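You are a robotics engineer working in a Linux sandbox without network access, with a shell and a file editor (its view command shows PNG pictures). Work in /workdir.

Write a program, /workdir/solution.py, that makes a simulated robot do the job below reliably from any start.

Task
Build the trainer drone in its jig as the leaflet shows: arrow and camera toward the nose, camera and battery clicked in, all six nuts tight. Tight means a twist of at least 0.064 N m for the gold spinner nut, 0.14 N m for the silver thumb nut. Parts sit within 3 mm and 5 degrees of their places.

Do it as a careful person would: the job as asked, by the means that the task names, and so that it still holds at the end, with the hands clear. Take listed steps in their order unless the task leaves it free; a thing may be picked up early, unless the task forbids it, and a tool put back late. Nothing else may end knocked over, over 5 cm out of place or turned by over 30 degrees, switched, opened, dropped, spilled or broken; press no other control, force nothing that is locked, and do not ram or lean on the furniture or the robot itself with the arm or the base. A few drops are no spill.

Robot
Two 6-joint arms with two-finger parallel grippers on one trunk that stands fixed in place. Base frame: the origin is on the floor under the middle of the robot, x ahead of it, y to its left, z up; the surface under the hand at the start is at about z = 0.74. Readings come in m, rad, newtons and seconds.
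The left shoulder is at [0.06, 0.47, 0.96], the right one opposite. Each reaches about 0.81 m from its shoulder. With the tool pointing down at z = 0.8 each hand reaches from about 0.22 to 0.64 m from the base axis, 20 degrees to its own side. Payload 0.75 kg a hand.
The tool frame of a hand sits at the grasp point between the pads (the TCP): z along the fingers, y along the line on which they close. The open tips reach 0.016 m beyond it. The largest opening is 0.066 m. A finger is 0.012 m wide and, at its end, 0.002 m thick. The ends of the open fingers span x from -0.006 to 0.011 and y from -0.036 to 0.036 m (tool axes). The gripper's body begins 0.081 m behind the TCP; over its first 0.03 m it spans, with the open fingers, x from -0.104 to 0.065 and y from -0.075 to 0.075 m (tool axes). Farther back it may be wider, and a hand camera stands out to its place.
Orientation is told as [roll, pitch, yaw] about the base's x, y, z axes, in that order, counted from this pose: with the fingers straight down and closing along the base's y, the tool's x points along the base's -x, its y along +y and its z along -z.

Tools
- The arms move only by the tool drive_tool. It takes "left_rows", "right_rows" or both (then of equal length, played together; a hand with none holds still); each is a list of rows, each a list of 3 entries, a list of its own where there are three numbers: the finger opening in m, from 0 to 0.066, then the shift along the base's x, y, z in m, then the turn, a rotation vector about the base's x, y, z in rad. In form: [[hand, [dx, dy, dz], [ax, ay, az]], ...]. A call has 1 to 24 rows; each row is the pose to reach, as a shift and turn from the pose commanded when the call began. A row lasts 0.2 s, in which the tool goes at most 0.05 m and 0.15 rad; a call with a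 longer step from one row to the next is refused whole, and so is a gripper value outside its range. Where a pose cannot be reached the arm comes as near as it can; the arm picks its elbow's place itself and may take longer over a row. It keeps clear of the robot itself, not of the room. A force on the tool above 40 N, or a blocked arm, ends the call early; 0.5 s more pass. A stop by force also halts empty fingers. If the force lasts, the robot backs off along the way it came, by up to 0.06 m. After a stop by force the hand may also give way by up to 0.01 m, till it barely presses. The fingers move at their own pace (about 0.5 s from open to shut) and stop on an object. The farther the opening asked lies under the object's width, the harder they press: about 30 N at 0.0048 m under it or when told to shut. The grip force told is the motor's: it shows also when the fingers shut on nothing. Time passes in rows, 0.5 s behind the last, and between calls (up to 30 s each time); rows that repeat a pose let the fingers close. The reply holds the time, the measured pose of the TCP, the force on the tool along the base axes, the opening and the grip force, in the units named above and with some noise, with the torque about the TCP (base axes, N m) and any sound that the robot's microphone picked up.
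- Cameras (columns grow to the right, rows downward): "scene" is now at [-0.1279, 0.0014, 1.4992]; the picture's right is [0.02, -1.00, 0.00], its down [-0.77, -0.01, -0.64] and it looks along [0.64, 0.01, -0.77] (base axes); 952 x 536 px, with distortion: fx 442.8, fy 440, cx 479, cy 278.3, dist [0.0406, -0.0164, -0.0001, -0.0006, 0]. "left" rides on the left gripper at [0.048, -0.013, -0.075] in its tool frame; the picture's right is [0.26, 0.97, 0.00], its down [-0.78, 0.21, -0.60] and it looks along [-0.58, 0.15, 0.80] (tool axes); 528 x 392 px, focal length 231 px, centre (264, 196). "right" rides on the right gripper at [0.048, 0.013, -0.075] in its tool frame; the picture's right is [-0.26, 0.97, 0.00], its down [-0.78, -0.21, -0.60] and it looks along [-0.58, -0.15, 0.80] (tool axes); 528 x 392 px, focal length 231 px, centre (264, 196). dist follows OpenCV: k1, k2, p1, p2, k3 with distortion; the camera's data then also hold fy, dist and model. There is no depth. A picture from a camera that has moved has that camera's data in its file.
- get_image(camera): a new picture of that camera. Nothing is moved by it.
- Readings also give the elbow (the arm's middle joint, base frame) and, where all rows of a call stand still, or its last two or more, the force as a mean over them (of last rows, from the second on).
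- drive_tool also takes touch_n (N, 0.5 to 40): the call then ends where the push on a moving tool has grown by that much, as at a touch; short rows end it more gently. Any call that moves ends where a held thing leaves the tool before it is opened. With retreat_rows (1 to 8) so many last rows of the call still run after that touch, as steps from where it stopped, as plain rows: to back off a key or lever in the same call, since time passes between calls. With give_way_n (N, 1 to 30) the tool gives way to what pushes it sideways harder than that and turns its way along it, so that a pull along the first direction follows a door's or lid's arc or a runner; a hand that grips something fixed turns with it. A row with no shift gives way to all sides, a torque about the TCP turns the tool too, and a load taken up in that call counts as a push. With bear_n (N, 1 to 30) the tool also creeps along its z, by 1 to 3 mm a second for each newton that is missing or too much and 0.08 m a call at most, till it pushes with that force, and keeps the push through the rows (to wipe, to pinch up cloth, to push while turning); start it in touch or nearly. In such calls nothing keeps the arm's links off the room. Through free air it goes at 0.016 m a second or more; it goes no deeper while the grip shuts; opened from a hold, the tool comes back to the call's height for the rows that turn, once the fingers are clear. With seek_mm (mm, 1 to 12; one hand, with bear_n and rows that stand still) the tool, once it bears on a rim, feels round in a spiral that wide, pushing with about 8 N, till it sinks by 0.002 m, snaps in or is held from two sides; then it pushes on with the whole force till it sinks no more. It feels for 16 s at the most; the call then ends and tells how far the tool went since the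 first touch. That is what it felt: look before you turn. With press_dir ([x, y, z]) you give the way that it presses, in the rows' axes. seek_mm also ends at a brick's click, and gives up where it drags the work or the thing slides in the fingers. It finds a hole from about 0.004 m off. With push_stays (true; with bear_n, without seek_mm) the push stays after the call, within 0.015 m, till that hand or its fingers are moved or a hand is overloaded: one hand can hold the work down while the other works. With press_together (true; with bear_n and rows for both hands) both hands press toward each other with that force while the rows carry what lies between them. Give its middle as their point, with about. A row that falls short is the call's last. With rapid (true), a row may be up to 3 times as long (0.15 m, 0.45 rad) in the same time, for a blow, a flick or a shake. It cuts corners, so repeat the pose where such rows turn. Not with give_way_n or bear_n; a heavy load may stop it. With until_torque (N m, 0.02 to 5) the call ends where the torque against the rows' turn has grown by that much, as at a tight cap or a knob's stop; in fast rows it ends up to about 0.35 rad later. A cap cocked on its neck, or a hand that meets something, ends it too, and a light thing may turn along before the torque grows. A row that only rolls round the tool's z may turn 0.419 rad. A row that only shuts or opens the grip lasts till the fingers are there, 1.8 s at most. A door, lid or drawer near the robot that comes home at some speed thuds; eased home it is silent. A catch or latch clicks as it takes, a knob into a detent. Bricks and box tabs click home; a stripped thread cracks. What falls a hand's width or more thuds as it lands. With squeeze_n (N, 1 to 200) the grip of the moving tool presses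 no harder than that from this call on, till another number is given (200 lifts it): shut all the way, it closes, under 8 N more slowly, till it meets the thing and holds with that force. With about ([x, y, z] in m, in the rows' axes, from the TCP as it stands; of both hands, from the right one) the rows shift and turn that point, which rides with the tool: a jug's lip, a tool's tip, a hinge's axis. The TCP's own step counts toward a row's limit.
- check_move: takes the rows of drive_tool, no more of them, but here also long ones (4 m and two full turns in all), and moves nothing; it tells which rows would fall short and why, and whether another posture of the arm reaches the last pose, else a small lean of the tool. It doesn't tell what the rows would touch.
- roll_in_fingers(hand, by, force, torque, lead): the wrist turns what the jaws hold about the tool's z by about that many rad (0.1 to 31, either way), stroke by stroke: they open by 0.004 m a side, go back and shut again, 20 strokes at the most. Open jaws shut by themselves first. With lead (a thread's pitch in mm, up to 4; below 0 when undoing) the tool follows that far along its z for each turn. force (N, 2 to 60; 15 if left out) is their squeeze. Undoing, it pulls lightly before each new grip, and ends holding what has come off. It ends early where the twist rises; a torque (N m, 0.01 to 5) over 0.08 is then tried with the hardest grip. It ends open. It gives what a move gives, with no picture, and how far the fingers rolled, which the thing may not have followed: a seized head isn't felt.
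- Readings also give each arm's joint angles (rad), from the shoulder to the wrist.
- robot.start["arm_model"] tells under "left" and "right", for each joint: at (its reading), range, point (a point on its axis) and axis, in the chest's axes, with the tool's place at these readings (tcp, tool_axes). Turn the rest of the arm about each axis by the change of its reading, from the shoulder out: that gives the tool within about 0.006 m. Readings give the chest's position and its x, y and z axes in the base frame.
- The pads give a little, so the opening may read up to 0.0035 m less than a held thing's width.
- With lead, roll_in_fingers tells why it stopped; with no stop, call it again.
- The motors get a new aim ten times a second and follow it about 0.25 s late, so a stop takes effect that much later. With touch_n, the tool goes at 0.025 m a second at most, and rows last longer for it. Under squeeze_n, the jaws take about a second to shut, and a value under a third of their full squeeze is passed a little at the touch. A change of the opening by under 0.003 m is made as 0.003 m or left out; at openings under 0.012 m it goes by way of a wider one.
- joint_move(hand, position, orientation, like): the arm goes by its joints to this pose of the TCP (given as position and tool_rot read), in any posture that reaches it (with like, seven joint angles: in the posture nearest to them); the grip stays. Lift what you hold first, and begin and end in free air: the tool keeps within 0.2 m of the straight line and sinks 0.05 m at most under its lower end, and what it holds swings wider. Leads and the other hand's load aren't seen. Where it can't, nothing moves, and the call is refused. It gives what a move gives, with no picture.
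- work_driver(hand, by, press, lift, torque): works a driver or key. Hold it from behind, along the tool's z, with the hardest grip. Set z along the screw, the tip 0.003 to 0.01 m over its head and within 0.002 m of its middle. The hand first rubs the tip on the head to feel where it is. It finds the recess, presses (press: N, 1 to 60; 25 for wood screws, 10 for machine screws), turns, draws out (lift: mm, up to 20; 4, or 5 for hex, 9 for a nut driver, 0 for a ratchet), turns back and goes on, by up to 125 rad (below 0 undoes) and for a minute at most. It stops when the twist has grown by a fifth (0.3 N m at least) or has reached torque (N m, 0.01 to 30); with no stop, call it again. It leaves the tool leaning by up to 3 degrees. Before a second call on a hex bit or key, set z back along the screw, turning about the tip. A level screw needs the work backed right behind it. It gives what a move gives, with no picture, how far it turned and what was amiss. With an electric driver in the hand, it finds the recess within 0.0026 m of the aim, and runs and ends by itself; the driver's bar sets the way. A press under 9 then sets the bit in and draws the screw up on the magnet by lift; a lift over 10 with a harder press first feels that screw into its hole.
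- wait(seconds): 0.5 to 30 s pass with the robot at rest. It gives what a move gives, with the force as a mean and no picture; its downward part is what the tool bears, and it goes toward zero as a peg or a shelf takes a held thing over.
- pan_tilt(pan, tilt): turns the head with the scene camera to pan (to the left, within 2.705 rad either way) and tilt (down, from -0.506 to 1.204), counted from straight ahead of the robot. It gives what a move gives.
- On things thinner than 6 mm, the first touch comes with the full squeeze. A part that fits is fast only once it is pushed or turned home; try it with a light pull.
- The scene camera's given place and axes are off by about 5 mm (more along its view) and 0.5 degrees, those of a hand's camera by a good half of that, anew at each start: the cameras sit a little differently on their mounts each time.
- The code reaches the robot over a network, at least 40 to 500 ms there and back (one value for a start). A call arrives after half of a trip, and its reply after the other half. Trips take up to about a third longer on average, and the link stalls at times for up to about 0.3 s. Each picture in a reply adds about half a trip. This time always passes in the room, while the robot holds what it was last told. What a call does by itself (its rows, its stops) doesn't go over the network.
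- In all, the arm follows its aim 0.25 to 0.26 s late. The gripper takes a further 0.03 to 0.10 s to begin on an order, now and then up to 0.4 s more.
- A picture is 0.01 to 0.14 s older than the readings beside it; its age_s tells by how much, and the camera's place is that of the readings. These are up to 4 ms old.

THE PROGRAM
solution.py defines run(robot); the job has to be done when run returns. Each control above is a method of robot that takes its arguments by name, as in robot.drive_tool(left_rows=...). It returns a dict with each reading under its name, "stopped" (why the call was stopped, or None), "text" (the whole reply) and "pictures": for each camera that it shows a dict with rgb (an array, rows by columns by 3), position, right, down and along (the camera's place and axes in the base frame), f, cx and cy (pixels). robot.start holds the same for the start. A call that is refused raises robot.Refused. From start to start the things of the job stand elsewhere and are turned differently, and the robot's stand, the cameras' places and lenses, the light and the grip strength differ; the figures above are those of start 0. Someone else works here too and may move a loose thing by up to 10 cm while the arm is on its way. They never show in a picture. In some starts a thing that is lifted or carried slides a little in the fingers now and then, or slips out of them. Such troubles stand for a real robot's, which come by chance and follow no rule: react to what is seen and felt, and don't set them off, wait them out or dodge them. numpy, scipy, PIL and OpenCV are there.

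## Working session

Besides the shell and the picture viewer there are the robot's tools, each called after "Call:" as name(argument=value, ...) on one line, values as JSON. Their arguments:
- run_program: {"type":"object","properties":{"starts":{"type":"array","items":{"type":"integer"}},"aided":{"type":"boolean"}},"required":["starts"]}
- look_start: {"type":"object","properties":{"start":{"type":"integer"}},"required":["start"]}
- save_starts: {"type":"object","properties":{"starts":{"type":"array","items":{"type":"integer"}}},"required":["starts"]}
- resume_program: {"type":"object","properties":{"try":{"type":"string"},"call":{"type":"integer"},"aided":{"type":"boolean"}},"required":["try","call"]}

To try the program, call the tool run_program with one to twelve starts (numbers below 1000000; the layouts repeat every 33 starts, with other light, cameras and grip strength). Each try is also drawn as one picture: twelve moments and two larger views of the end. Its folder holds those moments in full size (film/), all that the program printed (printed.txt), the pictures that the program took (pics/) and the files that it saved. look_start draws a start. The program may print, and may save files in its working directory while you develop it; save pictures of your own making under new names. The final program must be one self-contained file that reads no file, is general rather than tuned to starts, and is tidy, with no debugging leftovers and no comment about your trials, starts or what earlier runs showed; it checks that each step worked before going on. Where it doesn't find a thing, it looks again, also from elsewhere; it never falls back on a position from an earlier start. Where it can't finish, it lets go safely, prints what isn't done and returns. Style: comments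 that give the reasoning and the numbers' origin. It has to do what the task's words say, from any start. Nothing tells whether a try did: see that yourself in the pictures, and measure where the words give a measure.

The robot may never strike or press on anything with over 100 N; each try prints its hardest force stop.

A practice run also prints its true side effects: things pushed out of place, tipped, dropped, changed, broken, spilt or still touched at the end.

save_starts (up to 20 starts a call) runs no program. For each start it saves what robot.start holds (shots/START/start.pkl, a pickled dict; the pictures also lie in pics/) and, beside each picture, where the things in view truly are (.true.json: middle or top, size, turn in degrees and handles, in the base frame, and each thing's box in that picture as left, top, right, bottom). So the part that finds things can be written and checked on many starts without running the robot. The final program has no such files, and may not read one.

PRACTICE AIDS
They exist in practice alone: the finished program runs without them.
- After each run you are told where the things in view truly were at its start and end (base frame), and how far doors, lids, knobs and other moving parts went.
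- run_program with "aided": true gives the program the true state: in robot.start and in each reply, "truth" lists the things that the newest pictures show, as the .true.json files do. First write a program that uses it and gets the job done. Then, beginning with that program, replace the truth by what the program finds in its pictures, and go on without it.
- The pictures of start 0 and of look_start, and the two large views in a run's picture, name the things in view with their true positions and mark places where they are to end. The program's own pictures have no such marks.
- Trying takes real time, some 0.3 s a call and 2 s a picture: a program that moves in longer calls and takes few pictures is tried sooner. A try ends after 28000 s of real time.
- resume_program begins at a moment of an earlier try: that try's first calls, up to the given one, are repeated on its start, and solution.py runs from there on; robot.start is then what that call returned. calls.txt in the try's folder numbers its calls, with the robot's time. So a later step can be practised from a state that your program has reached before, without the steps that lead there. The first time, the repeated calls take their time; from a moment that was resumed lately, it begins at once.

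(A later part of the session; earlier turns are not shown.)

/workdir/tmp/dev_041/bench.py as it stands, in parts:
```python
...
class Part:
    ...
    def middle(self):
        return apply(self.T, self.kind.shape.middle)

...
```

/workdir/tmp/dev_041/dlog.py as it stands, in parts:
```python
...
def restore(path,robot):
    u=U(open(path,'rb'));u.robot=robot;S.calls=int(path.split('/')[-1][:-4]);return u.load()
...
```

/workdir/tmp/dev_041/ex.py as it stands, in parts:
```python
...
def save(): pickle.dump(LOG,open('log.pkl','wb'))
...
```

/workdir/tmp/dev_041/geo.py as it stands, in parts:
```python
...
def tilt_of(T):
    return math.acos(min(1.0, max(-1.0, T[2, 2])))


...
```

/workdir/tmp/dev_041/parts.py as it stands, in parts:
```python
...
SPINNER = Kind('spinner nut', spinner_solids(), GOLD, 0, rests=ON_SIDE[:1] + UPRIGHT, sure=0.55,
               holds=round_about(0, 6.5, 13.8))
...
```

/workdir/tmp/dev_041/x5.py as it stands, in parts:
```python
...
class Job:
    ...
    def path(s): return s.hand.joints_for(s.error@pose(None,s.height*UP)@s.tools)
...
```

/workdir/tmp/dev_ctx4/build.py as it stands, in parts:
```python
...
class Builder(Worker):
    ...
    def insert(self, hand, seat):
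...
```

```bash
cd /workdir/dev; cat plan.py hand.py
```

```text
from bench import *
#--
HOVER = 0.05
# The jig is screwed to the bench this far behind its front edge. Before that edge stands the robot's own deck.
BENCH_FRONT = 0.243
OWN_DECK = Shape([box(0, 195, -800, 800, 700, 840, BLACK)]), np.eye(4)


def skin(low, high, spacing):
    """Points all over the sides and the first end of a four-sided loft."""
    low, high = np.array(low, float), np.array(high, float)
    u, v, w = (np.linspace(0, 1, int(length / spacing) + 2) for length in (
        norm(high[1] - high[0]), norm(high[3] - high[0]), norm(high[0] - low[0])))
    u, v, w = (x.reshape(-1, 1) for x in np.meshgrid(u, v, w))
    c = low[:, None] * (1 - w) + high[:, None] * w
    points = (c[0] * (1 - u) + c[1] * u) * (1 - v) + (c[3] * (1 - u) + c[2] * u) * v
    return points[((u % 1 == 0) | (v % 1 == 0) | (w == 0)).ravel()] * MM


def hand_points():
    """Points on the hand in the tool's frame, and with which finger each moves (1, -1, or 0 for none).

    The blocks are the rail, the unused camera, the wrist and the hand's camera, each grown by 3 mm.
    """
    rings = [[(x0, y0, z), (x1, y0, z), (x1, y1, z), (x0, y1, z)] for z, x0, x1, y0, y1 in FINGER_SECTIONS]
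    finger = np.vstack([skin(a, b, spacing) for a, b, spacing in zip(rings, rings[1:], (4.5, 7, 9, 10))])
    blocks = np.vstack([skin(*([(x0, -y, z), (x1, -y, z), (x1, y, z), (x0, y, z)] for z in (z0, z1)), spacing)
                        for x0, x1, y, z0, z1, spacing in ((-40, 28, 78, -72, -108, 9), (-107, -52, 24, -78, -133, 9),
                                                           (-38, 38, 33, -108, -200, 20), (34, 62, 26, -61, -89, 9))])
    sides = np.r_[np.ones(len(finger)), -np.ones(len(finger)), np.zeros(len(blocks))]
    return np.vstack([finger, finger * (1, -1, 1), blocks]).astype(np.float32), sides.astype(np.float32)


HAND, FINGER_SIDE = hand_points()
CORNERS = np.unique((HAND @ np.array([(x, y, z) for x in (-2, -1, -0.3, 0.3, 1, 2) for y in (-0.3, 0.3) for z in (1,)]).T).argmax(0))


def hand_at(tools, openings, some=slice(None)):
    """The hand's points for a stack of tool poses."""
    tools = np.asarray(tools, np.float32)
    spread = np.multiply.outer(np.broadcast_to(openings, len(tools)) / 2, FINGER_SIDE[some]).astype(np.float32)
    return HAND[some] @ tools[:, :3, :3].transpose(0, 2, 1) + tools[:, None, :3, 3] + spread[..., None] * tools[:, None, :3, 1]


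class Room:
    """A map of how high things stand on the bench, in cells of 1 mm. Hands come and go from above."""

    CORNER, CELLS = np.array([0.1, -0.8]), np.array([950, 1600])

    def __init__(self, bodies):
        self.maps = {0: np.full(self.CELLS, TABLE, np.float32)}
        for shape, T in bodies + [OWN_DECK]:
            for (low, high, _, _), normals, offsets in zip(shape.solids, shape.normals, shape.offsets):
                corners = apply(T, np.vstack([low, high]))
                cells = np.rint((corners[:, :2] - self.CORNER) / MM).astype(np.int32)
                (i0, j0), (i1, j1) = np.clip([cells.min(0), cells.max(0) + 1], 0, self.CELLS)
                if i0 == i1 or j0 == j1:
                    continue
                inside = np.zeros((i1 - i0, j1 - j0), np.uint8)
                cv2.fillConvexPoly(inside, cv2.convexHull((cells - (i0, j0))[:, ::-1].astype(np.int32)), 1)
                x, y = np.ogrid[i0:i1, j0:j1]
                x, y, top = x * MM + self.CORNER[0] - T[0, 3], y * MM + self.CORNER[1] - T[1, 3], corners[:, 2].max()
                for n, offset in zip(normals @ T[:3, :3].T, offsets):
                    if n[2] > 0.2:
                        top = np.minimum(top, T[2, 3] + (offset - n[0] * x - n[1] * y) / n[2])
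                patch = self.maps[0][i0:i1, j0:j1]
                np.maximum(patch, top * inside, out=patch)

    def headroom(self, points, margin):
        """The least height of each set of points above all that lies within margin (mm) of them."""
        if margin not in self.maps:
            self.maps[margin] = cv2.dilate(self.maps[0], cv2.getStructuringElement(cv2.MORPH_ELLIPSE, (2 * margin + 1,) * 2))
        i, j = (np.clip((points[..., k] - np.float32(self.CORNER[k] - MM / 2)) * np.float32(1 / MM), 0, self.CELLS[k] - 1)
                .astype(np.int32) for k in (0, 1))
        return (points[..., 2] - self.maps[margin][i, j]).min(-1)


def square_grips(kind):
    """The tool's poses in a part's frame, turned round each hold's closing axis as far as the part leaves room."""
    rows = []
    for centre, axis, width, cost in kind.holds:
        ahead = -UP if abs(axis[2]) < 0.5 else np.array([1.0, 0, 0])
        for angle in np.radians(np.arange(-180, 180, 6)):
            z = rot(axis * angle) @ ahead
            R = np.column_stack([np.cross(axis, z), axis, z])
            if any((lie @ z)[2] < -0.45 for lie in kind.rests + kind.falls if abs(lie[2] @ axis) < 0.5) or z[2] < -0.45:
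                rows.append((pose(R, centre - R @ PAD), centre, width, cost))
    T, _, width, _ = (np.array(column) for column in zip(*rows))
    free = np.ones(len(T), bool)
    for first in range(0, len(T), 100):
        points = hand_at(T[first:first + 100], width[first:first + 100] + 6 * MM)
        for ball, normals, offsets in zip(kind.shape.balls, kind.shape.normals, kind.shape.offsets):
            grip, point = np.nonzero(((points - ball[:3].astype(np.float32)) ** 2).sum(-1) < (ball[3] + MM) ** 2)
            free[first + grip[(points[grip, point] @ normals.T - offsets).max(1) < 0.3 * MM]] = False
    return [row for row, ok in zip(rows, free) if ok]


def hub_grips(kind):
    """A propeller's blades leave no room for a fingertip's whole width, and a sloping blade twists out of a grip.

    So the tool leans, and the low corners of its tips pinch the hub: one on the low side of a blade's root, the
    other in the gap opposite. They stand 3.5 mm over the hub's foot, where the first lies on the blade.
    """
    s, rows = 1 if kind is BLUE_PROP else -1, []
    for blade in (0, 120, 240):
        for aside, cost in ((13, 0.3), (21, 0.0), (28, 0.3)):
            toward = s * rot_z(math.radians(blade - s * aside))[:, 1]
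            for lean in np.radians(np.arange(12, 47, 4)):
                z, edge = -toward * math.sin(lean) - UP * math.cos(lean), toward * math.cos(lean) - UP * math.sin(lean)
                for x in (edge, -edge):
                    R = np.column_stack([x, np.cross(z, x), z])
                    pad = (3.5 * UP - 5.3 * edge - 3 * z) * MM
                    rows.append((pose(R, pad - R @ PAD), 5 * MM * UP, 12.6 * MM, cost + 3 * max(0, 0.35 - lean, lean - 0.62)))
    return rows


def blade_grips(kind):
    """Where the hub is shut in, a blade is pinched edge to edge, far out where it slopes least, to move it clear."""
    s, rows = 1 if kind is BLUE_PROP else -1, []
    for blade in np.radians((0, 120, 240)):
        for lean in np.radians(np.arange(0, 45, 4)):
            for facing in (0, math.pi):
                R = rot_z(blade) @ rot_x(0.1 * s) @ rot_y(-lean) @ DOWN @ rot_z(facing)
                pad = rot_z(blade) @ (46, s, 2.5 + 3 * math.cos(lean) + 5 * math.sin(lean)) * MM
                rows.append((pose(R, pad - R @ PAD), rot_z(blade) @ (46, s, 4.5) * MM, 16.5 * MM, ROUGH + 1))
    return rows


class Grips:
    """All ways to hold a kind: the tool's pose in the part's frame, the point between the pads, the width, a cost."""

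    def __init__(self, kind):
        rows = hub_grips(kind) + blade_grips(kind) if kind in PROPS else square_grips(kind)
        self.T, self.centre, self.width, self.cost = (np.array(column) for column in zip(*rows))

    def like(self, grip):
        """Which grips are much the same as one of them."""
        return (norm(self.centre - self.centre[grip]) < 5 * MM) & (norm(self.T[:, :3, 1:3] - self.T[grip, :3, 1:3]).max(1) < 0.25)


GRIPS = {}


def grips_of(kind):
    if kind not in GRIPS:
        GRIPS[kind] = Grips(kind)
    return GRIPS[kind]


def strain(hand, tools):
    """A cost for how near each pose takes the arm to its limits; infinite beyond them."""
    q = hand.joints_for(tools)
    slack = np.minimum(q - LOWEST, HIGHEST - q) / (0.2, 0.08, 0.35, 0.3, 0.3, 0.15)
    return np.where(reachable(q), (np.maximum(0, 1 - slack) ** 2).sum(-1), np.inf)


def ease(hand, kind, T, exact=False):
    """The cost of each grip on a part at pose T, the things round it aside.

    Where the place has to be exact, it also counts how flat the camera looks at it, and whether the camera shows
    the points that have to fit.
    """
    grips = grips_of(kind)
    tools = T @ grips.T
    cost = np.full(len(tools), np.inf)
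    k = np.flatnonzero((tools[:, 2, 2] < -0.5) & (abs(tools[:, 2, 1]) < 0.6) & ((grips.cost < ROUGH) | (not exact)))
    k = k[hand_at(tools[k], grips.width[k], CORNERS)[..., 2].min(1, initial=9) > TABLE - 0.5 * MM]
    tools = tools[k]
    above = tools + np.outer(np.r_[UP, 0], [0, 0, 0, max(HOVER, exact * (kind.entry + 0.015))])
    flat = 1 - unit(tools[:, :3, :3] @ (hand.mount[:3, 3] - PAD))[:, 2]
    cost[k] = (grips.cost[k] / 2 + (2.0 if exact else 1.3) * np.maximum(strain(hand, tools), strain(hand, above))
               + 1.5 * (1 + tools[:, 2, 2]) + (1.5 if exact else 0.5) * flat)
    if exact:
        seen = ((kind.marks - grips.T[k, None, :3, 3]) @ grips.T[k, :3, :3] - hand.mount[:3, 3]) @ hand.mount[:3, :3]
        u, v = (seen[..., axis] / np.maximum(seen[..., 2], MM) * 231 for axis in (0, 1))
        # The shut fingers fill the picture from 35 px above its middle down, but for the gap between them.
        hidden = (abs(u) > 250) | (v < -185) | ((v > -35 + 0.3 * abs(u)) & (abs(u) > 20))
        cost[k] += 1.2 * hidden.mean(1)
    return cost


def crowding(room, tools, width):
    """A cost for how near the hand, its fingers open by 4 mm a side or shut, comes to things; infinite if it touches."""
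    cost = np.zeros(len(tools))
    for first in range(0, len(tools), 100):
        k = slice(first, first + 100)
        points = np.hstack([hand_at(tools[k], width[k] + 8 * MM), hand_at(tools[k], width[k], slice(0, 2 * (FINGER_SIDE > 0).sum(), 2))])
        cost[k] = sum(price * (room.headroom(points, margin) < -0.5 * MM) for margin, price in ((3, 1.0), (6, 0.4), (10, 0.15)))
        cost[k][room.headroom(points, 1) < -0.5 * MM] = np.inf
    return cost


def cheapest(kind, cost, places, batch=60, most=900):
    """The grip that costs least once the crowding at some places, each a room and the part's pose in it, is added."""
    grips, best, pick = grips_of(kind), np.inf, None
    order = np.argsort(cost)[:most]
    order = order[np.isfinite(cost[order])]
    for first in range(0, len(order), batch):
        k = order[first:first + batch]
        total = cost[k]
        for room, T in places:
            k, total = k[total < best], total[total < best]
            total = total + crowding(room, T @ grips.T[k], grips.width[k])
        if len(k) and total.min() < best:
            best, pick = total.min(), k[total.argmin()]
    return best, pick


class Move:
    """One carry: a hand takes a part with a grip and sets it down at a pose."""

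    def __init__(self, cost, hand, grip, goal, final):
        self.cost, self.hand, self.grip, self.goal, self.final = cost, hand, grip, goal, final


def direct(hands, part, seats, room, penalty):
    """The best way to take a part straight to one of its seats."""
    moves = []
    for hand in hands:
        take = ease(hand, part.kind, part.T) + penalty
        for seat in seats:
            cost, grip = cheapest(part.kind, take + ease(hand, part.kind, seat, True), [(room, part.T), (room, seat)])
            moves.append(Move(cost, hand, grip, seat, True))
    return min(moves, key=lambda move: move.cost)


def resting_places(kind, room, jig, turns, count=10):
    """Free spots of the bench, spread out and as near as may be to where both hands reach, each with a cost."""
    spots = np.stack(np.meshgrid(np.arange(0.26, 0.62, 0.01), np.arange(-0.45, 0.451, 0.01)), -1).reshape(-1, 2)
    far = np.max([norm(spots - shoulder[:2]) for shoulder in SHOULDER.values()], 0)
    # What slips out of the fingers near the bench's edge may end on the floor.
    risk = 1.5 * np.maximum(0, 1 - (spots[:, 0] - jig[0, 3] + BENCH_FRONT) / 0.13) ** 2
    outline = np.vstack([kind.shape.a[::len(kind.shape.a) // 40 + 1], kind.shape.core])
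    places = []
    for R in turns:
        lying = np.array([kind.resting(rot_z(yaw) @ R) for yaw in np.radians(np.arange(0, 360, 30 if kind.fold < 2 else 15))])
        free, roomy = np.zeros((2, len(spots), len(lying)), bool)
        for k, T in enumerate(lying):
            points = (apply(T, outline) * (1, 1, 0) + np.pad(spots, ((0, 0), (0, 1)), constant_values=TABLE)[:, None])
            feet = apply(T, kind.shape.a)
            front = spots[:, 0] + feet[feet[:, 2] < TABLE + 0.5 * MM, 0].min()
            free[:, k] = (room.headroom(points, 6) > -0.5 * MM) & (front > jig[0, 3] - BENCH_FRONT + 0.025)
            roomy[:, k] = room.headroom(points, 20) > -0.5 * MM
        worth = np.where(free.any(1), 0.3 * free.mean(1) + 0.2 * (free & roomy).mean(1) - 3 * far - risk, -np.inf)
        for _ in range(count):
            i = worth.argmax()
            places += [(shifted(T, (*spots[i], 0)), risk[i] + 0.3 * ~ok) for T, ok in zip(lying[free[i]], roomy[i][free[i]])]
            worth[norm(spots - spots[i]) < 0.055] = -np.inf
    return places


# A stop on the way costs time and adds a chance of dropping the part.
STOP = 1.5


def by_relay(hands, part, seats, room, later, jig, penalty):
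    """The best first carry of a way that sets the part down, where the later room is free, and takes it up anew."""
    kind, grips = part.kind, grips_of(part.kind)

    def costs(hand, T, exact):
        cost = ease(hand, kind, T, exact)
        k = np.flatnonzero(np.isfinite(cost))
        cost[k] += crowding(room, T @ grips.T[k], grips.width[k])
        return cost

    # Tables of costs by place, hand and grip.
    take = np.array([costs(hand, part.T, False) + penalty for hand in hands])
    give = np.array([np.min([costs(hand, seat, True) for seat in seats], 0) for hand in hands])
    fallen = all((part.T[2, :3] * R[2]).sum() < 0.7 for R in kind.rests) and kind.fold
    places = resting_places(kind, later, jig, kind.rests + kind.falls * bool(fallen))
    best = Move(np.inf, None, None, None, False)
    if not places:
        return best
    here = np.array([[ease(hand, kind, T) for hand in hands] for T, _ in places], np.float32)
    tight, finish = np.array([cost for _, cost in places]), give
    # What it costs to finish from each grip, with up to two more stops: to turn a part over, or to change hands.
    for _ in range(2):
        onward = (here + finish).min((1, 2)) + tight + STOP
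        finish = np.minimum(give, (here + onward[:, None, None]).min(0))
    bounds = (here + take).min((1, 2)) + (here + finish).min((1, 2)) + tight
    for k in np.argsort(bounds):
        if bounds[k] >= best.cost - 0.1:
            break
        T = places[k][0]
        onward = min(cheapest(kind, cost, [(later, T)], most=120)[0] for cost in here[k] + finish) + tight[k]
        for hand, cost in zip(hands, here[k] + take):
            cost, grip = cheapest(kind, cost, [(later, T)], most=120)
            if cost + onward < best.cost:
                best = Move(cost + onward, hand, grip, T, False)
    return best


def next_move(hands, part, seats, room, jig, penalty):
    straight = direct(hands, part, seats, room, penalty)
    if straight.cost < 3.0:
        return straight
    stop = by_relay(hands, part, seats, room, room, jig, penalty)
    return straight if straight.cost < stop.cost + STOP else stop


def seats_in(jig):
    """The leaflet's steps in their order, each a kind and where it goes. The jig's x runs to the tail."""
    def at(x, y, z, degrees=0):
        return jig @ pose(rot_z(math.radians(degrees)), np.array([x, y, z]) * MM)

    arms, clamp = DECK + PLATE, DECK + PLATE + BAR
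    tray, prop = clamp + TUBE, arms + MOTOR
    motors = {d: MOTOR_X * rot_z(math.radians(d))[:2, 0] for d in (45, -45, 135, -135)}
    return ([(BOTTOM, at(0, 0, DECK))]
            + [(GREY_ARM if abs(d) < 90 else RED_ARM, at(0, 0, arms, d)) for d in motors]
            + [(CLAMP_PLATE, at(0, 0, clamp)), (CAMERA, at(SOCKET_X, 0, arms)), (BOARD, at(0, 0, clamp + 2)), (TRAY, at(0, 0, tray))]
            + [(THUMB_NUT, at(x, 0, tray + PLATE)) for x in (STUD_X, -STUD_X)] + [(BATTERY, at(0, 0, tray + PLATE))]
            + [(BLUE_PROP if d in (45, -135) else WHITE_PROP, at(*xy, prop)) for d, xy in motors.items()]
            + [(SPINNER, at(*xy, prop + HUB)) for xy in motors.values()])


def alike(kind, seat):
    """All poses in which a part does as well as in a seat. A propeller or a nut may be turned anyhow."""
    count = kind.fold if kind.fold in (1, 2) else 24
    return [seat @ pose(rot_z(2 * math.pi * k / count)) for k in range(count)]
from find import *
#--
# The point of the pads that is set on a hold: 3 mm up from the fingertips, in the middle of their width.
PAD = np.array([3.0, 0, 13.0]) * MM


class Trouble(Exception):
    """Something did not go as it should; the step is to be looked at afresh."""


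class Stopped(Trouble):
    """The robot ended a move early: by force, by torque, or because the load left the fingers."""


def reachable(q):
    return np.all((q > LOWEST) & (q < HIGHEST), -1)


def between(A, B, share):
    return pose(rot(share * turn_of(B[:3, :3] @ A[:3, :3].T)) @ A[:3, :3], A[:3, 3] + share * (B[:3, 3] - A[:3, 3]))


def gap(A, B):
    """How far apart two poses are: in m, and in rad."""
    return norm(A[:3, 3] - B[:3, 3]), norm(turn_of(A[:3, :3] @ B[:3, :3].T))


class Hand:
    """One arm, steered by where its tool truly is: the joints' readings plus their calibrated offsets."""

    def __init__(self, robot, side):
        self.robot, self.side, self.clicked = robot, side, False
        self.calibrate(np.zeros(15))
        self.take(robot.start)
        self.opening = WIDEST
        self.lose_aim()
        self.told_mount = self.mount = inv(self.reading) @ camera_pose(robot.start['pictures'][side])
        self.white = self.load = self.expected = self.held_width = None

    def calibrate(self, errors):
        """errors: the joints' offsets, a shift of the shoulder, and a shift and a turn of the tool on its wrist."""
        self.errors, self.offsets = errors, errors[:6]
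        self.base, self.tip = pose(None, errors[6:9]), pose(rot(errors[12:]), errors[9:12])

    def tool_at(self, q):
        return self.base @ forward(self.side, q) @ self.tip

    def joints_for(self, T):
        return inverse(self.side, inv(self.base) @ T @ inv(self.tip))

    def take(self, reply):
        side = self.side
        turn = Rotation.from_euler('xyz', reply[side + '_tool_rot']).as_matrix()
        self.reading = pose(turn @ DOWN, reply[side + '_position'])
        self.width, self.reply = reply[side + '_width'], reply
        self.clicked = self.clicked or self.heard('snap', 'click')

    @property
    def q(self):
        return inverse(self.side, self.reading) + self.offsets

    @property
    def T(self):
        return self.tool_at(self.q)

    def lag(self, q, way):
        """How far each joint comes to rest from its aim, after moving up (way 1), down (-1) or not at all (0).

        Sag and friction were measured in free air; the shoulder's both grow with the reach.
        """
        reach = norm(forward(self.side, q)[:2, 3] - SHOULDER[self.side][:2])
        sag = np.array([0, 7 + 40 * reach, 5, -1, 0.5, 0]) / 1000
        friction = np.array([2.5, 11 + 18 * reach, 5, 2, 4.5, 2.2]) / 1000
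        return sag - way * friction

    def send(self, steps, **options):
        """Plays a list of steps, each an aim for the joints or an opening."""
        todo, last = [], self.aim
        for step in steps:
            T = last
            if np.isscalar(step):
                self.opening = float(np.clip(step, 0, WIDEST))
            else:
                T = forward(self.side, np.clip(step - self.offsets, *STOPS))
            shift, turn = gap(T, last)
            # A row may take 0.05 m and 0.15 rad.
            count = int(max(shift / 0.049, turn / 0.148)) + 1
            todo += [(self.opening, between(last, T, (k + 1) / count)) for k in range(count)]
            last = T
        for first in range(0, len(todo), 24):
            chunk = todo[first:first + 24]
            rows = [[opening, (T[:3, 3] - self.aim[:3, 3]).tolist(), turn_of(T[:3, :3] @ self.aim[:3, :3].T).tolist()]
                    for opening, T in chunk]
            self.take(self.robot.drive_tool(**{self.side + '_rows': rows}, **options))
            self.opening, self.aim = chunk[-1]
            if self.reply['stopped']:
                self.lose_aim()
                raise Stopped(f'the {self.side} hand was stopped: {self.reply["stopped"]}')

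    def lose_aim(self):
        """At the start and after a stop, the pose last commanded is known only to lie within the joints' slack."""
        self.aim, self.doubt = forward(self.side, self.idle(self.q) - self.offsets), 20.0

    def learn_aim(self, q):
        """Corrects the belief in the commanded pose by where a free move to q has ended.

        doubt is the belief's variance in units of a move's own scatter, which is about 1 mm.
        """
        meant = forward(self.side, q - self.offsets)
        self.doubt = max(self.doubt + 0.05, gap(meant, self.reading)[0] / (2 * MM) - 1.5)
        gain = self.doubt / (self.doubt + 1)
        near = between(meant, self.reading, gain)
        self.aim = pose(near[:3, :3] @ meant[:3, :3].T @ self.aim[:3, :3], self.aim[:3, 3] + near[:3, 3] - meant[:3, 3])
        self.doubt *= 1 - gain

    def jump(self, q):
        """A joint move, which works from any posture and sets the commanded pose outright."""
        aim = self.idle(q) - self.offsets
        T = forward(self.side, aim)
        self.take(self.robot.joint_move(hand=self.side, position=T[:3, 3].tolist(), like=np.insert(aim, 2, 0).tolist(),
                                        orientation=Rotation.from_matrix(T[:3, :3] @ DOWN).as_euler('xyz').tolist()))
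        self.aim, self.doubt = T, 2.0

    def leads(self, path):
        """Aims that take the joints along a path, each leading by the joint's lag. The first takes up the slack."""
        moves, way, aims = np.ptp(path, axis=0) > 0.0008, np.zeros(6), []
        for q, step in zip(path, np.gradient(path, axis=0)):
            way = np.where(moves & (abs(step) > 1e-5), np.sign(step), way)
            aims.append(q - self.lag(q, way if aims else 0.8 * way))
        return aims

    def idle(self, q):
        """The aim that leaves the joints at q in the middle of their slack."""
        return q - self.lag(q, np.zeros(6))

    def follow(self, path, free=True):
        """Takes the joints along a path and waits two rows for them to arrive. free: it is to end touching nothing."""
        aims = self.leads(np.vstack([self.q, path]))
        self.send([*aims, aims[-1], aims[-1]])
        if free:
            self.learn_aim(path[-1])

    def line(self, goal, speed=0.1, start=None):
        """Joint angles along the straight way to a pose, row by row, slowing toward the end."""
        start = self.T if start is None else start
        shift, turn = gap(goal, start)
        rows = int(1.5 * max(shift, 0.2 * turn) / (0.2 * speed)) + 1
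        shares = np.sin(np.arange(1, rows + 1) / rows * math.pi / 2)
        return self.joints_for(np.array([between(start, goal, s) for s in shares]))

    def go(self, goal, speed=0.1, free=True):
        self.follow(self.line(goal, speed), free)

    def swing(self, q, start=None):
        """Joint angles along the way to q that turns all joints evenly."""
        start = self.q if start is None else start
        rows = int(np.max(abs(q - start) / (0.06, 0.06, 0.09, 0.12, 0.12, 0.125))) + 2
        return start + (q - start) * (np.arange(1, rows + 1) / rows)[:, None]

    def settle(self, goal):
        """Nudges the pads, twice at the most, to within a millimetre of a goal. Returns how far off they still are."""
        for _ in range(2):
            miss = apply(self.T, PAD) - apply(goal, PAD)
            log('  settle', miss * 1e3)  #D
            if max(norm(miss[:2]), abs(miss[2])) < MM:
                break
            self.go(goal, 0.03)
        return norm(apply(self.T, PAD) - apply(goal, PAD))

    def bear(self, newtons):
        """Presses straight down with a force for some three seconds."""
        try:
            self.send([self.opening] * 12, bear_n=newtons, press_dir=[0, 0, -1])
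        except Stopped:
            if not self.clicked:
                raise
        log('bear', newtons, self.T[:3, 3] * 1e3, np.array(self.reply[self.side + '_wrist_force']))  #D
        self.lose_aim()

    def heard(self, *sounds):
        return any(sound in line for line in self.reply.get('text', '').splitlines() if line.startswith('heard') for sound in sounds)

    def grips(self, width):
        """Whether the shut fingers have a thing of about that width between them. The pads give by up to 3.5 mm."""
        return min(width - 3.7 * MM, 0.7 * width) < self.width < width + 6 * MM

    def look(self):
        return Shot(self, self.robot.get_image(camera=self.side)['pictures'][self.side])

    def viewpoint(self, target, distance, R, uv=(264, 80)):
        """The tool's pose, turned by R, from which its camera shows a point at a pixel and a distance."""
        ray = unit(np.array([(uv[0] - 264) / 231, (uv[1] - 196) / 231, 1]))
        return pose(R, target - R @ apply(self.mount, ray * distance))


def table_colour(view):
    """The bare table fills most of the bench in any picture; the brighter half of it is out of the shadows."""
    grid = np.stack([*np.meshgrid(np.arange(0.28, 0.72, 0.01), np.arange(-0.5, 0.5, 0.01)), np.full((100, 44), TABLE)], -1)
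    uv = view.pixels(grid)
    colours = view.colours(uv)[view.shows(uv)]
    light = colours.mean(1)
    return np.median(colours[light >= np.median(light)], 0) if len(light) > 100 else None


class Shot(View):
    """A hand camera's picture, with the fingers in it marked as covered."""

    def __init__(self, hand, picture):
        super().__init__(picture, 1.0)
        self.hand, self.width = hand, hand.width
        self.joints = inverse(hand.side, self.T @ inv(hand.told_mount))
        self.fingers = Shape(finger_solids(hand.width))
        self.place()
        self.table = table_colour(self)
        if hand.white is not None:
            self.white = hand.white

    def place(self):
        """Works out the camera's pose by the hand's present calibration."""
        self.tool = self.hand.tool_at(self.joints + self.hand.offsets)
        self.T = self.tool @ self.hand.mount
        self.covered = cv2.dilate(self.mask([(self.fingers, self.tool)]), np.ones((5, 5), np.uint8))

    def bare(self, T=None):
        """The same picture with nothing marked as covered, for things that lie in front of the fingers."""
        view = copy.copy(self)
        view.covered, view.T = np.zeros_like(self.covered), self.T if T is None else T
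        return view
```

```bash
cd /workdir; cat tmp/f.sh; for r in 116:1152:1190 120:1023:1136 ; do IFS=: read s a b <<< "$r"; echo == $s; bash tmp/f.sh 041_start$s $a $b 'settle|refit|frame |host|peck|in hand' 170; done
```

```text
awk -v a=$2 -v b=$3 '$1>=a && $1<=b' /workdir/runs/$1*/out.txt | grep -v "${4:-refit\|settle\|STOP\|MARK\|frame \[\|host \[\|  stroke \|  flat\|grasp miss}" | cut -c1-${5:-140}
== 116
1152 PLACED blue propeller [0.1 0.6 0.5 | 0.0 0.0 -0.0] 0.65 free [0.2 0.8 1.0 | 0.0 -0.3 0.0] 0.66
1152 MARK step clock 2832 cpu 264 wall 1945 step 16
1158 inspect spinner nut [-0.8 -0.2 -0.4 | -0.9 1.6 -1.8] 0.73 foot -0.56 tilt 1.02 at [0.671 0.104 0.747]
1158    flat 0.73 foot -0.43
1158 TROUBLE no hand gets at the spinner nut 
1158 MARK trouble clock 2844 cpu 266 wall 1952 step 16
1165 frame raised 2.18 [-0.5 -1.5 1.4 | -1.0 0.2 -0.0] 0.55
1168 bear 12 [499.827  48.779 854.901] [ 3.7 -4.5 16.7]
1169 bear 1 [499.515  49.086 855.238] [ 3.4 -4.5  9.3]
1174 frame raised 6.41 [-2.5 -1.3 3.8 | -2.2 1.0 -0.4] 0.45
1177 bear 12 [499.738  47.377 854.781] [ 2.6 -2.8 16.3]
1178 bear 1 [499.515  47.674 855.216] [-0.8  0.   7.7]
1183 frame raised 1.16 [-0.7 -1.0 0.7 | -0.7 -0.1 0.1] 0.57
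1187 inspect spinner nut [-0.0 -0.8 -0.0 | -2.6 0.7 2.6] 0.72 foot -0.82 tilt 2.62 at [0.671 0.104 0.747]
1187    flat 0.71 foot -0.52
1187 TROUBLE no hand gets at the spinner nut 
1187 MARK trouble clock 2909 cpu 270 wall 1981 step 16
== 120
1023 PLACED white propeller [0.0 -0.1 0.7 | -0.1 0.0 -0.2] 0.65 free [0.2 -0.3 1.2 | -0.4 0.1 -0.0] 0.68
1023 MARK step clock 2786 cpu 168 wall 1748 step 14
1032 PLACED red motor arm [-0.8 -0.3 -0.2 | -0.0 0.1 2.1] 0.46 free [-1.2 -0.2 0.3 | -0.6 0.8 1.9] 0.47
1036 inspect spinner nut [6.0 3.3 5.0 | -0.1 -56.8 -0.0] 0.02 foot -0.05 tilt 0.00 at [0.338 0.133 0.747]
1036    flat 0.02 foot -0.34
1036 TROUBLE the spinner nut is not where it should be 
1036 MARK trouble clock 2820 cpu 171 wall 1761 step 14
1042 frame raised 1.15 [-0.7 -1.4 0.9 | 0.2 -0.1 0.3] 0.59
1046 PLACED red motor arm [0.1 -0.1 -0.1 | -0.0 0.1 0.1] 0.46 free [-0.2 0.0 0.6 | -0.6 0.8 -0.1] 0.46
1050 inspect white propeller [0.7 -0.3 -0.7 | -1.3 2.2 -0.2] 0.78 foot 20.50 tilt 0.24 at [0.397 0.379 0.764]
1050    flat 0.78 foot 20.50
1050 move white propeller left 2.31 True [370.8 86.9 790.2 | -0.3 -0.2 76.8] hold [0. 0. 5.] lean 20.03
1052 refit [-0.4 0.3 2.2 | -0.0 -0.0 0.0] 0.78 632.15 0.79 0.78
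1054 refit [-0.5 0.3 1.7 | -0.1 -0.0 0.1] 0.77 1206.35 0.76 0.78
1054   settle [ 0.183 -1.562  0.039]
1055   settle [ 0.161 -0.134 -0.372]
1056 grasp miss [-1.3 0.8 -0.3 | -0.4 -0.2 0.0]
1057 closed 10.40 of 12.60 [-1.5 0.0 -0.2 | -0.3 -0.3 0.0]
1059 in hand [-0.0 -0.3 0.6 | 0.0 -0.1 -0.2] 0.16 10.40
1059    slid [0.1 0.1 0.3 | -7.6 0.6 8.2] 0.78
1059    slid [-0.3 0.1 0.7 | 0.2 0.9 0.0] 0.79
1059 MARK held clock 2868 cpu 174 wall 1782 step 14
1061 in hand [-0.1 -0.0 0.1 | -0.1 0.1 -0.1] 0.75 10.40
1061    slid [-0.2 -0.1 0.3 | -0.8 0.4 -0.4] 0.75
1061 frame [-0.2 -1.6 1.1 | 1.0 -0.1 -0.0] 0.45 2453.90
1061 host [0.2 0.0 0.0 | 0.0 -0.0 0.1] 0.72 29.86
1063 in hand [0.0 0.0 -0.1 | 0.0 -0.0 -0.1] 0.75 10.40
1063 frame [-0.0 -1.7 1.6 | 1.1 -0.1 -0.1] 0.52 2541.98
1063 host [0.2 0.0 -0.0 | 0.0 0.0 0.1] 0.69 37.75
1064 peck 0 [0. 0.] [-0.9  1.   6.2]
1065 in hand [0.1 -0.0 -0.2 | 0.1 -0.2 -0.1] 0.75 10.40
1065 frame [0.2 -1.1 0.8 | 1.0 0.0 0.0] 0.51 2310.32
1065 host [0.4 -0.0 0.0 | 0.0 -0.0 0.1] 0.61 88.18
1065 seen [-1.   0.4  7.1]
1065 MARK engaged clock 2881 cpu 175 wall 1789 step 14
1066 down [-0.0 1.1 1.9 | 0.3 -0.1 0.2]
1072 PLACED white propeller [0.1 -0.5 0.5 | 0.0 -0.1 -0.1] 0.68 free [0.1 -0.5 0.8 | 0.3 -0.6 -0.1] 0.69
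1072 MARK step clock 2896 cpu 176 wall 1797 step 15
1081 PLACED red motor arm [0.4 0.4 -0.0 | 0.0 0.0 -1.4] 0.42 free [0.5 0.3 -0.6 | 0.9 -0.3 -1.2] 0.42
1088 inspect blue propeller [0.8 -0.1 0.0 | 0.5 0.9 120.0] 0.69 foot 20.66 tilt 0.42 at [0.529 0.378 0.764]
1088    flat 0.70 foot 20.58
1088 move blue propeller left 1.38 True [371.1 -83.4 791.3 | -0.2 0.1 148.4] hold [0. 0. 5.] lean 24.04
1090 refit [0.2 0.1 1.7 | 0.1 0.0 -0.0] 0.64 616.35 0.65 0.70
1092 refit [0.2 -0.1 1.1 | 0.2 -0.1 0.0] 0.59 1204.99 0.58 0.70
1092   settle [1.708 0.339 1.987]
1093   settle [-0.552  0.367 -1.358]
1095 grasp miss [-0.5 -1.0 -0.8 | 0.2 -0.2 0.1]
1096 closed 10.70 of 12.60 [-1.3 -0.2 -1.2 | 0.1 0.1 -0.0]
1098 in hand [0.5 -0.4 0.8 | 0.5 -0.2 -5.2] 0.61 10.70
1098    slid [0.4 -0.3 0.6 | 1.5 0.3 -5.1] 0.72
1098    slid [-0.1 0.0 0.1 | 0.0 0.2 -0.0] 0.73
1098 MARK held clock 2958 cpu 179 wall 1819 step 15
1101 in hand [-0.3 -0.3 0.2 | 0.6 0.1 -2.9] 0.72 10.40
1101 frame [-0.7 0.3 -0.6 | -0.1 -0.2 0.1] 0.49 1806.91
1101 host [-0.2 0.0 0.0 | 0.0 -0.0 0.0] 0.76 22.92
1103 in hand [-0.3 -0.3 0.4 | 0.6 0.2 -2.9] 0.73 10.40
1103 frame [-0.9 0.2 -0.6 | -0.0 -0.3 0.0] 0.56 1533.21
1103 host [-0.2 -0.0 0.0 | 0.0 -0.0 0.0] 0.77 35.82
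1104 peck 0 [0. 0.] [-0.7 -0.9  7.1]
1105 in hand [0.0 -0.3 -0.2 | 0.5 0.2 -2.8] 0.72 10.40
1105 frame [-0.5 -0.1 -0.4 | 0.1 -0.2 0.0] 0.56 1330.47
1105 host [0.1 -0.0 0.0 | 0.0 -0.0 0.1] 0.68 69.90
1105 seen [-0.9 -0.6  7.4]
1105 MARK engaged clock 2972 cpu 179 wall 1826 step 15
1106 down [-0.2 1.7 1.6 | 0.7 0.5 -0.0]
1112 PLACED blue propeller [-0.3 0.1 0.1 | 0.0 0.1 -0.1] 0.69 free [-0.2 0.1 0.5 | -0.0 1.1 0.1] 0.71
1112 MARK step clock 2989 cpu 180 wall 1835 step 16
1120 search spinner nut 1 -> 0 [(array([0.225, 0.131, 0.747]), np.float64(0.75)), (array([0.665, 0.395, 0.746]), np.float64(0.74)), (array([0.317, 0.464, 0.747]), np.floa
1124 inspect spinner nut [-0.7 -2.0 -0.3 | -1.3 -0.2 2.9] 0.75 foot -2.47 tilt 1.29 at [0.396 0.14  0.745]
1124    flat 0.75 foot -2.12
1124 TROUBLE no hand gets at the spinner nut 
1124 MARK trouble clock 3016 cpu 184 wall 1850 step 16
1130 frame raised 0.83 [-0.7 -1.1 0.6 | 0.3 -0.1 0.5] 0.59
1134 inspect spinner nut [0.6 -0.2 0.3 | -0.0 -0.7 -2.8] 0.75 foot -0.22 tilt 0.00 at [0.397 0.141 0.747]
1134    flat 0.75 foot -1.04
1134 TROUBLE no hand gets at the spinner nut 
1134 MARK trouble clock 3040 cpu 186 wall 1860 step 16
```

```bash
cd /workdir; python - <<'E'
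from PIL import Image
import glob
ims=[]
for s in (116,120,118):
    f=sorted(glob.glob(f'runs/041_start{s}/film/*'))
    print(f[-3:])
E
cat tmp/nv.py | head -30
```

```text
['runs/041_start116/film/09_2742s.png', 'runs/041_start116/film/10_3203s.png', 'runs/041_start116/film/11_3661s.png']
['runs/041_start120/film/09_2600s.png', 'runs/041_start120/film/10_2888s.png', 'runs/041_start120/film/11_3347s.png']
['runs/041_start118/film/09_3520s.png', 'runs/041_start118/film/10_4111s.png', 'runs/041_start118/film/11_4870s.png']
"""nv.py run cols size(auto crop px or scale) patterns... -> tmp/m.png"""
import sys;sys.path.insert(0,'/workdir/dev')
from dbg import *;from parts import *
K={k.name:k.shape for k in list(KIT)+[JIG,RACK,PEG_BOARD,LEAFLET]}
def loadnote(f):
    d,B,O=pickle.load(open(f,'rb'));v=View.__new__(View);v.__dict__.update(d);v.covered=np.zeros(v.rgb.shape[:2],np.uint8)
    dec=lambda L:[(K[s] if isinstance(s,str) else Shape(s),T) for s,T in L]
    return v,dec(B),dec(O)
if __name__=='__main__':
    run=glob.glob(f'/workdir/runs/{sys.argv[1]}*')[0];sc=float(sys.argv[3]);ims=[]
    for pat in sys.argv[4:]:
        if '-' in pat and pat.replace('-','').isdigit():
            a,b=map(int,pat.split('-'));F=[f for f in sorted(glob.glob(run+'/notes/*')) if a<=int(f.split('/')[-1][:4])<=b]
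        else: F=sorted(glob.glob(f'{run}/notes/*{pat}*'))
        for f in F:
            v,B,O=loadnote(f);n=f.split('/')[-1][:-4];crop=None
            if sc>20 and B:
                uv=v.pixels(apply(B[0][1],np.vstack([B[0][0].a,B[0][0].b])));c=np.r_[np.maximum(uv.min(0)-30,0),np.minimum(uv.max(0)+30,v.size)].astype(int)
                if min(c[2]-c[0],c[3]-c[1])>10: crop=c
            ims.append(draw(v,B,sc,crop,O,n[:4]+n[9:]))
    mont(ims,'/workdir/tmp/m.png',int(sys.argv[2]));print(len(ims))
```

```bash
cd /workdir; python - <<'E'
from PIL import Image
import glob
ims=[Image.open(sorted(glob.glob(f'runs/041_start{s}/film/*'))[-1]) for s in (116,120,118)]
print(ims[0].size)
E
python tmp/nv.py 041_start116 2 1.2 1158-1158; cp tmp/m.png tmp/m1.png;  python tmp/nv.py 041_start120 2 1.2 1134-1134; cp tmp/m.png tmp/m2.png; python tmp/nv.py 041_start118 2 1.2 1721-1721; python - <<'E'
from PIL import Image
ims=[Image.open(f'/workdir/tmp/{n}.png') for n in ('m1','m2','m')]
W=max(i.width for i in ims);H=sum(i.height for i in ims)
o=Image.new('RGB',(W,H));y=0
for i in ims:o.paste(i,(0,y));y+=i.height
o.save('/workdir/tmp/m.png');print(o.size)
E
```

```text
(640, 400)
2
2
2
(1268, 1410)
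```

View /workdir/tmp/m.png

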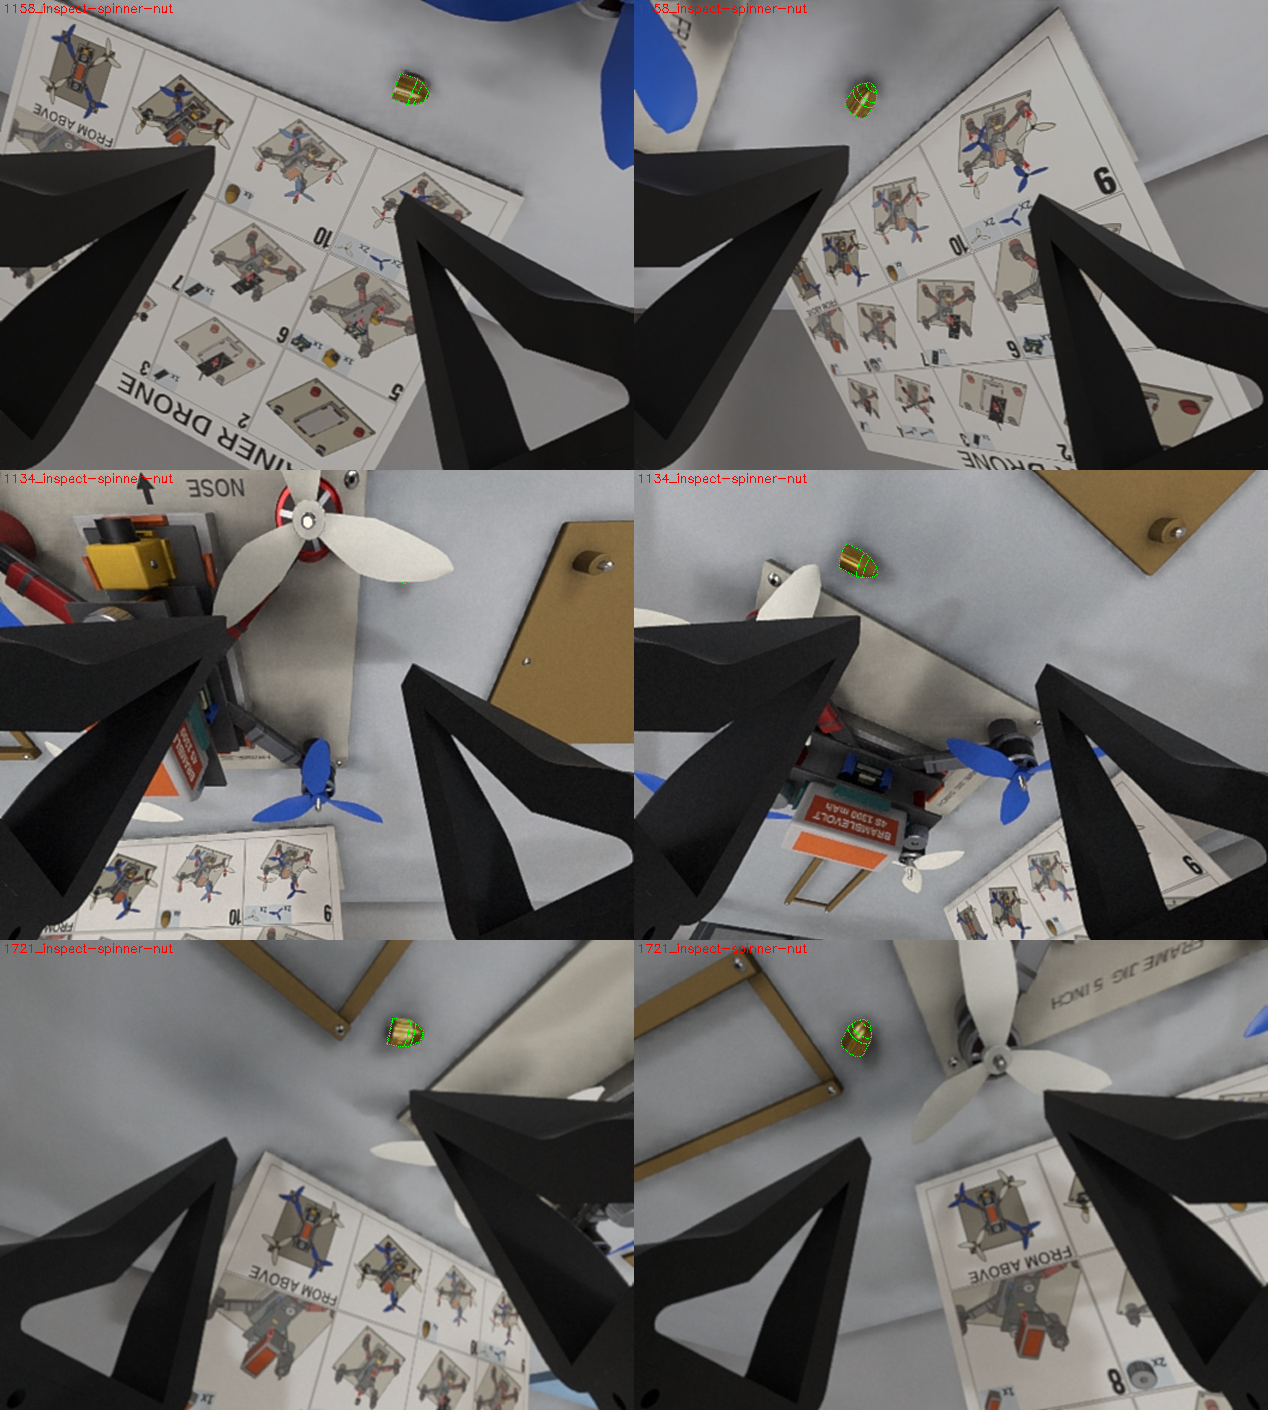

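```bash
cd /workdir; cat > tmp/ld.py <<'E'
import sys,glob;sys.path.insert(0,'/workdir/dev')
from build import *
import dlog
np.set_printoptions(precision=3,suppress=True,linewidth=200)
def marks(run): return sorted(int(f.split('/')[-1][:-4]) for f in glob.glob(f'/workdir/runs/{run}/marks/*'))
def ld(run,call=None):
    M=marks(run);c=M[0] if call is None else max(m for m in M if m<=call)
    b=dlog.restore(f'/workdir/runs/{run}/marks/{c}.pkl',None);return b
E
cd tmp; python - <<'E'
from ld import *
for s in range(109,121):
    b=ld(f'041_start{s}');print(s,b.jig[:2,3],[(p.middle[:2].round(3).tolist(),int(math.degrees(tilt_of(p.T))),round(float(p.match),2)) for p in b.loose if p.kind is SPINNER])
E
cd ..; grep -h "gold" runs/041_start120/truth.txt | sed 's/^\([0-9]*\) .*; gold/\1 gold/' | cut -c1-100 | awk '{k=$5 $6; if(k!=p)print; p=k}' | head -20; sed -n 1,231p dev/parts.py | grep -n "SPINNER\|class Kind" 
```

```text
109 [0.499 0.005] [([0.373, 0.195], 89, 0.66), ([0.731, 0.459], 90, 0.65), ([0.365, 0.364], 90, 0.64), ([0.358, 0.465], 90, 0.61)]
110 [ 0.55 -0.05] [([0.437, 0.436], 89, 0.73), ([0.372, 0.316], 89, 0.66), ([0.522, 0.42], 90, 0.64)]
111 [ 0.503 -0.102] [([0.362, 0.133], 89, 0.74), ([0.39, 0.028], 90, 0.72), ([0.329, 0.04], 90, 0.71), ([0.377, 0.188], 89, 0.69)]
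112 [ 0.507 -0.048] [([0.361, 0.32], 89, 0.77), ([0.397, 0.079], 89, 0.72), ([0.375, 0.276], 90, 0.72), ([0.308, 0.121], 89, 0.71)]
113 [ 0.555 -0.049] [([0.389, 0.253], 89, 0.72), ([0.456, 0.095], 90, 0.69), ([0.35, 0.212], 89, 0.69), ([0.409, 0.084], 90, 0.68)]
114 [0.506 0.052] [([0.36, 0.341], 89, 0.77), ([0.29, 0.406], 90, 0.73), ([0.467, 0.2], 90, 0.72), ([0.401, 0.558], 90, 0.67)]
115 [ 0.458 -0.051] [([0.431, 0.078], 88, 0.8), ([0.515, 0.459], 89, 0.76), ([0.273, -0.024], 90, 0.76), ([0.312, 0.461], 90, 0.7)]
116 [0.497 0.05 ] [([0.301, 0.336], 89, 0.7), ([0.347, 0.242], 89, 0.68), ([0.428, 0.552], 90, 0.64), ([0.67, 0.105], 89, 0.64)]
117 [0.502 0.051] [([0.342, 0.389], 90, 0.74), ([0.318, 0.311], 90, 0.73), ([0.468, 0.516], 90, 0.7), ([0.371, 0.503], 90, 0.67)]
118 [ 0.508 -0.105] [([0.352, -0.004], 90, 0.68), ([0.381, 0.351], 89, 0.63), ([0.673, 0.126], 90, 0.62), ([0.309, 0.051], 90, 0.61)]
119 [ 0.508 -0.108] [([0.357, 0.024], 89, 0.73), ([0.298, 0.027], 90, 0.73), ([0.329, 0.241], 89, 0.7), ([0.46, 0.372], 90, 0.66)]
120 [0.46  0.001] [([0.225, 0.131], 89, 0.75), ([0.665, 0.395], 90, 0.74), ([0.317, 0.464], 90, 0.71), ([0.337, 0.135], 90, 0.64)]
158:class Kind:
208:SPINNER = Kind('spinner nut', spinner_solids(), GOLD, 0, rests=ON_SIDE[:1] + UPRIGHT, sure=0.55,
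212:       BOARD: 1, CAMERA: 1, SPINNER: 4, THUMB_NUT: 2}
217:THREAD = {THUMB_NUT: 5.5 * MM, SPINNER: 5.0 * MM}
227:        (PROPS, None, 16, 11.5, [(0, 0)], HUB), ([SPINNER], None, 4.0, 1.3, [(0, 0)], 19.8)):
```

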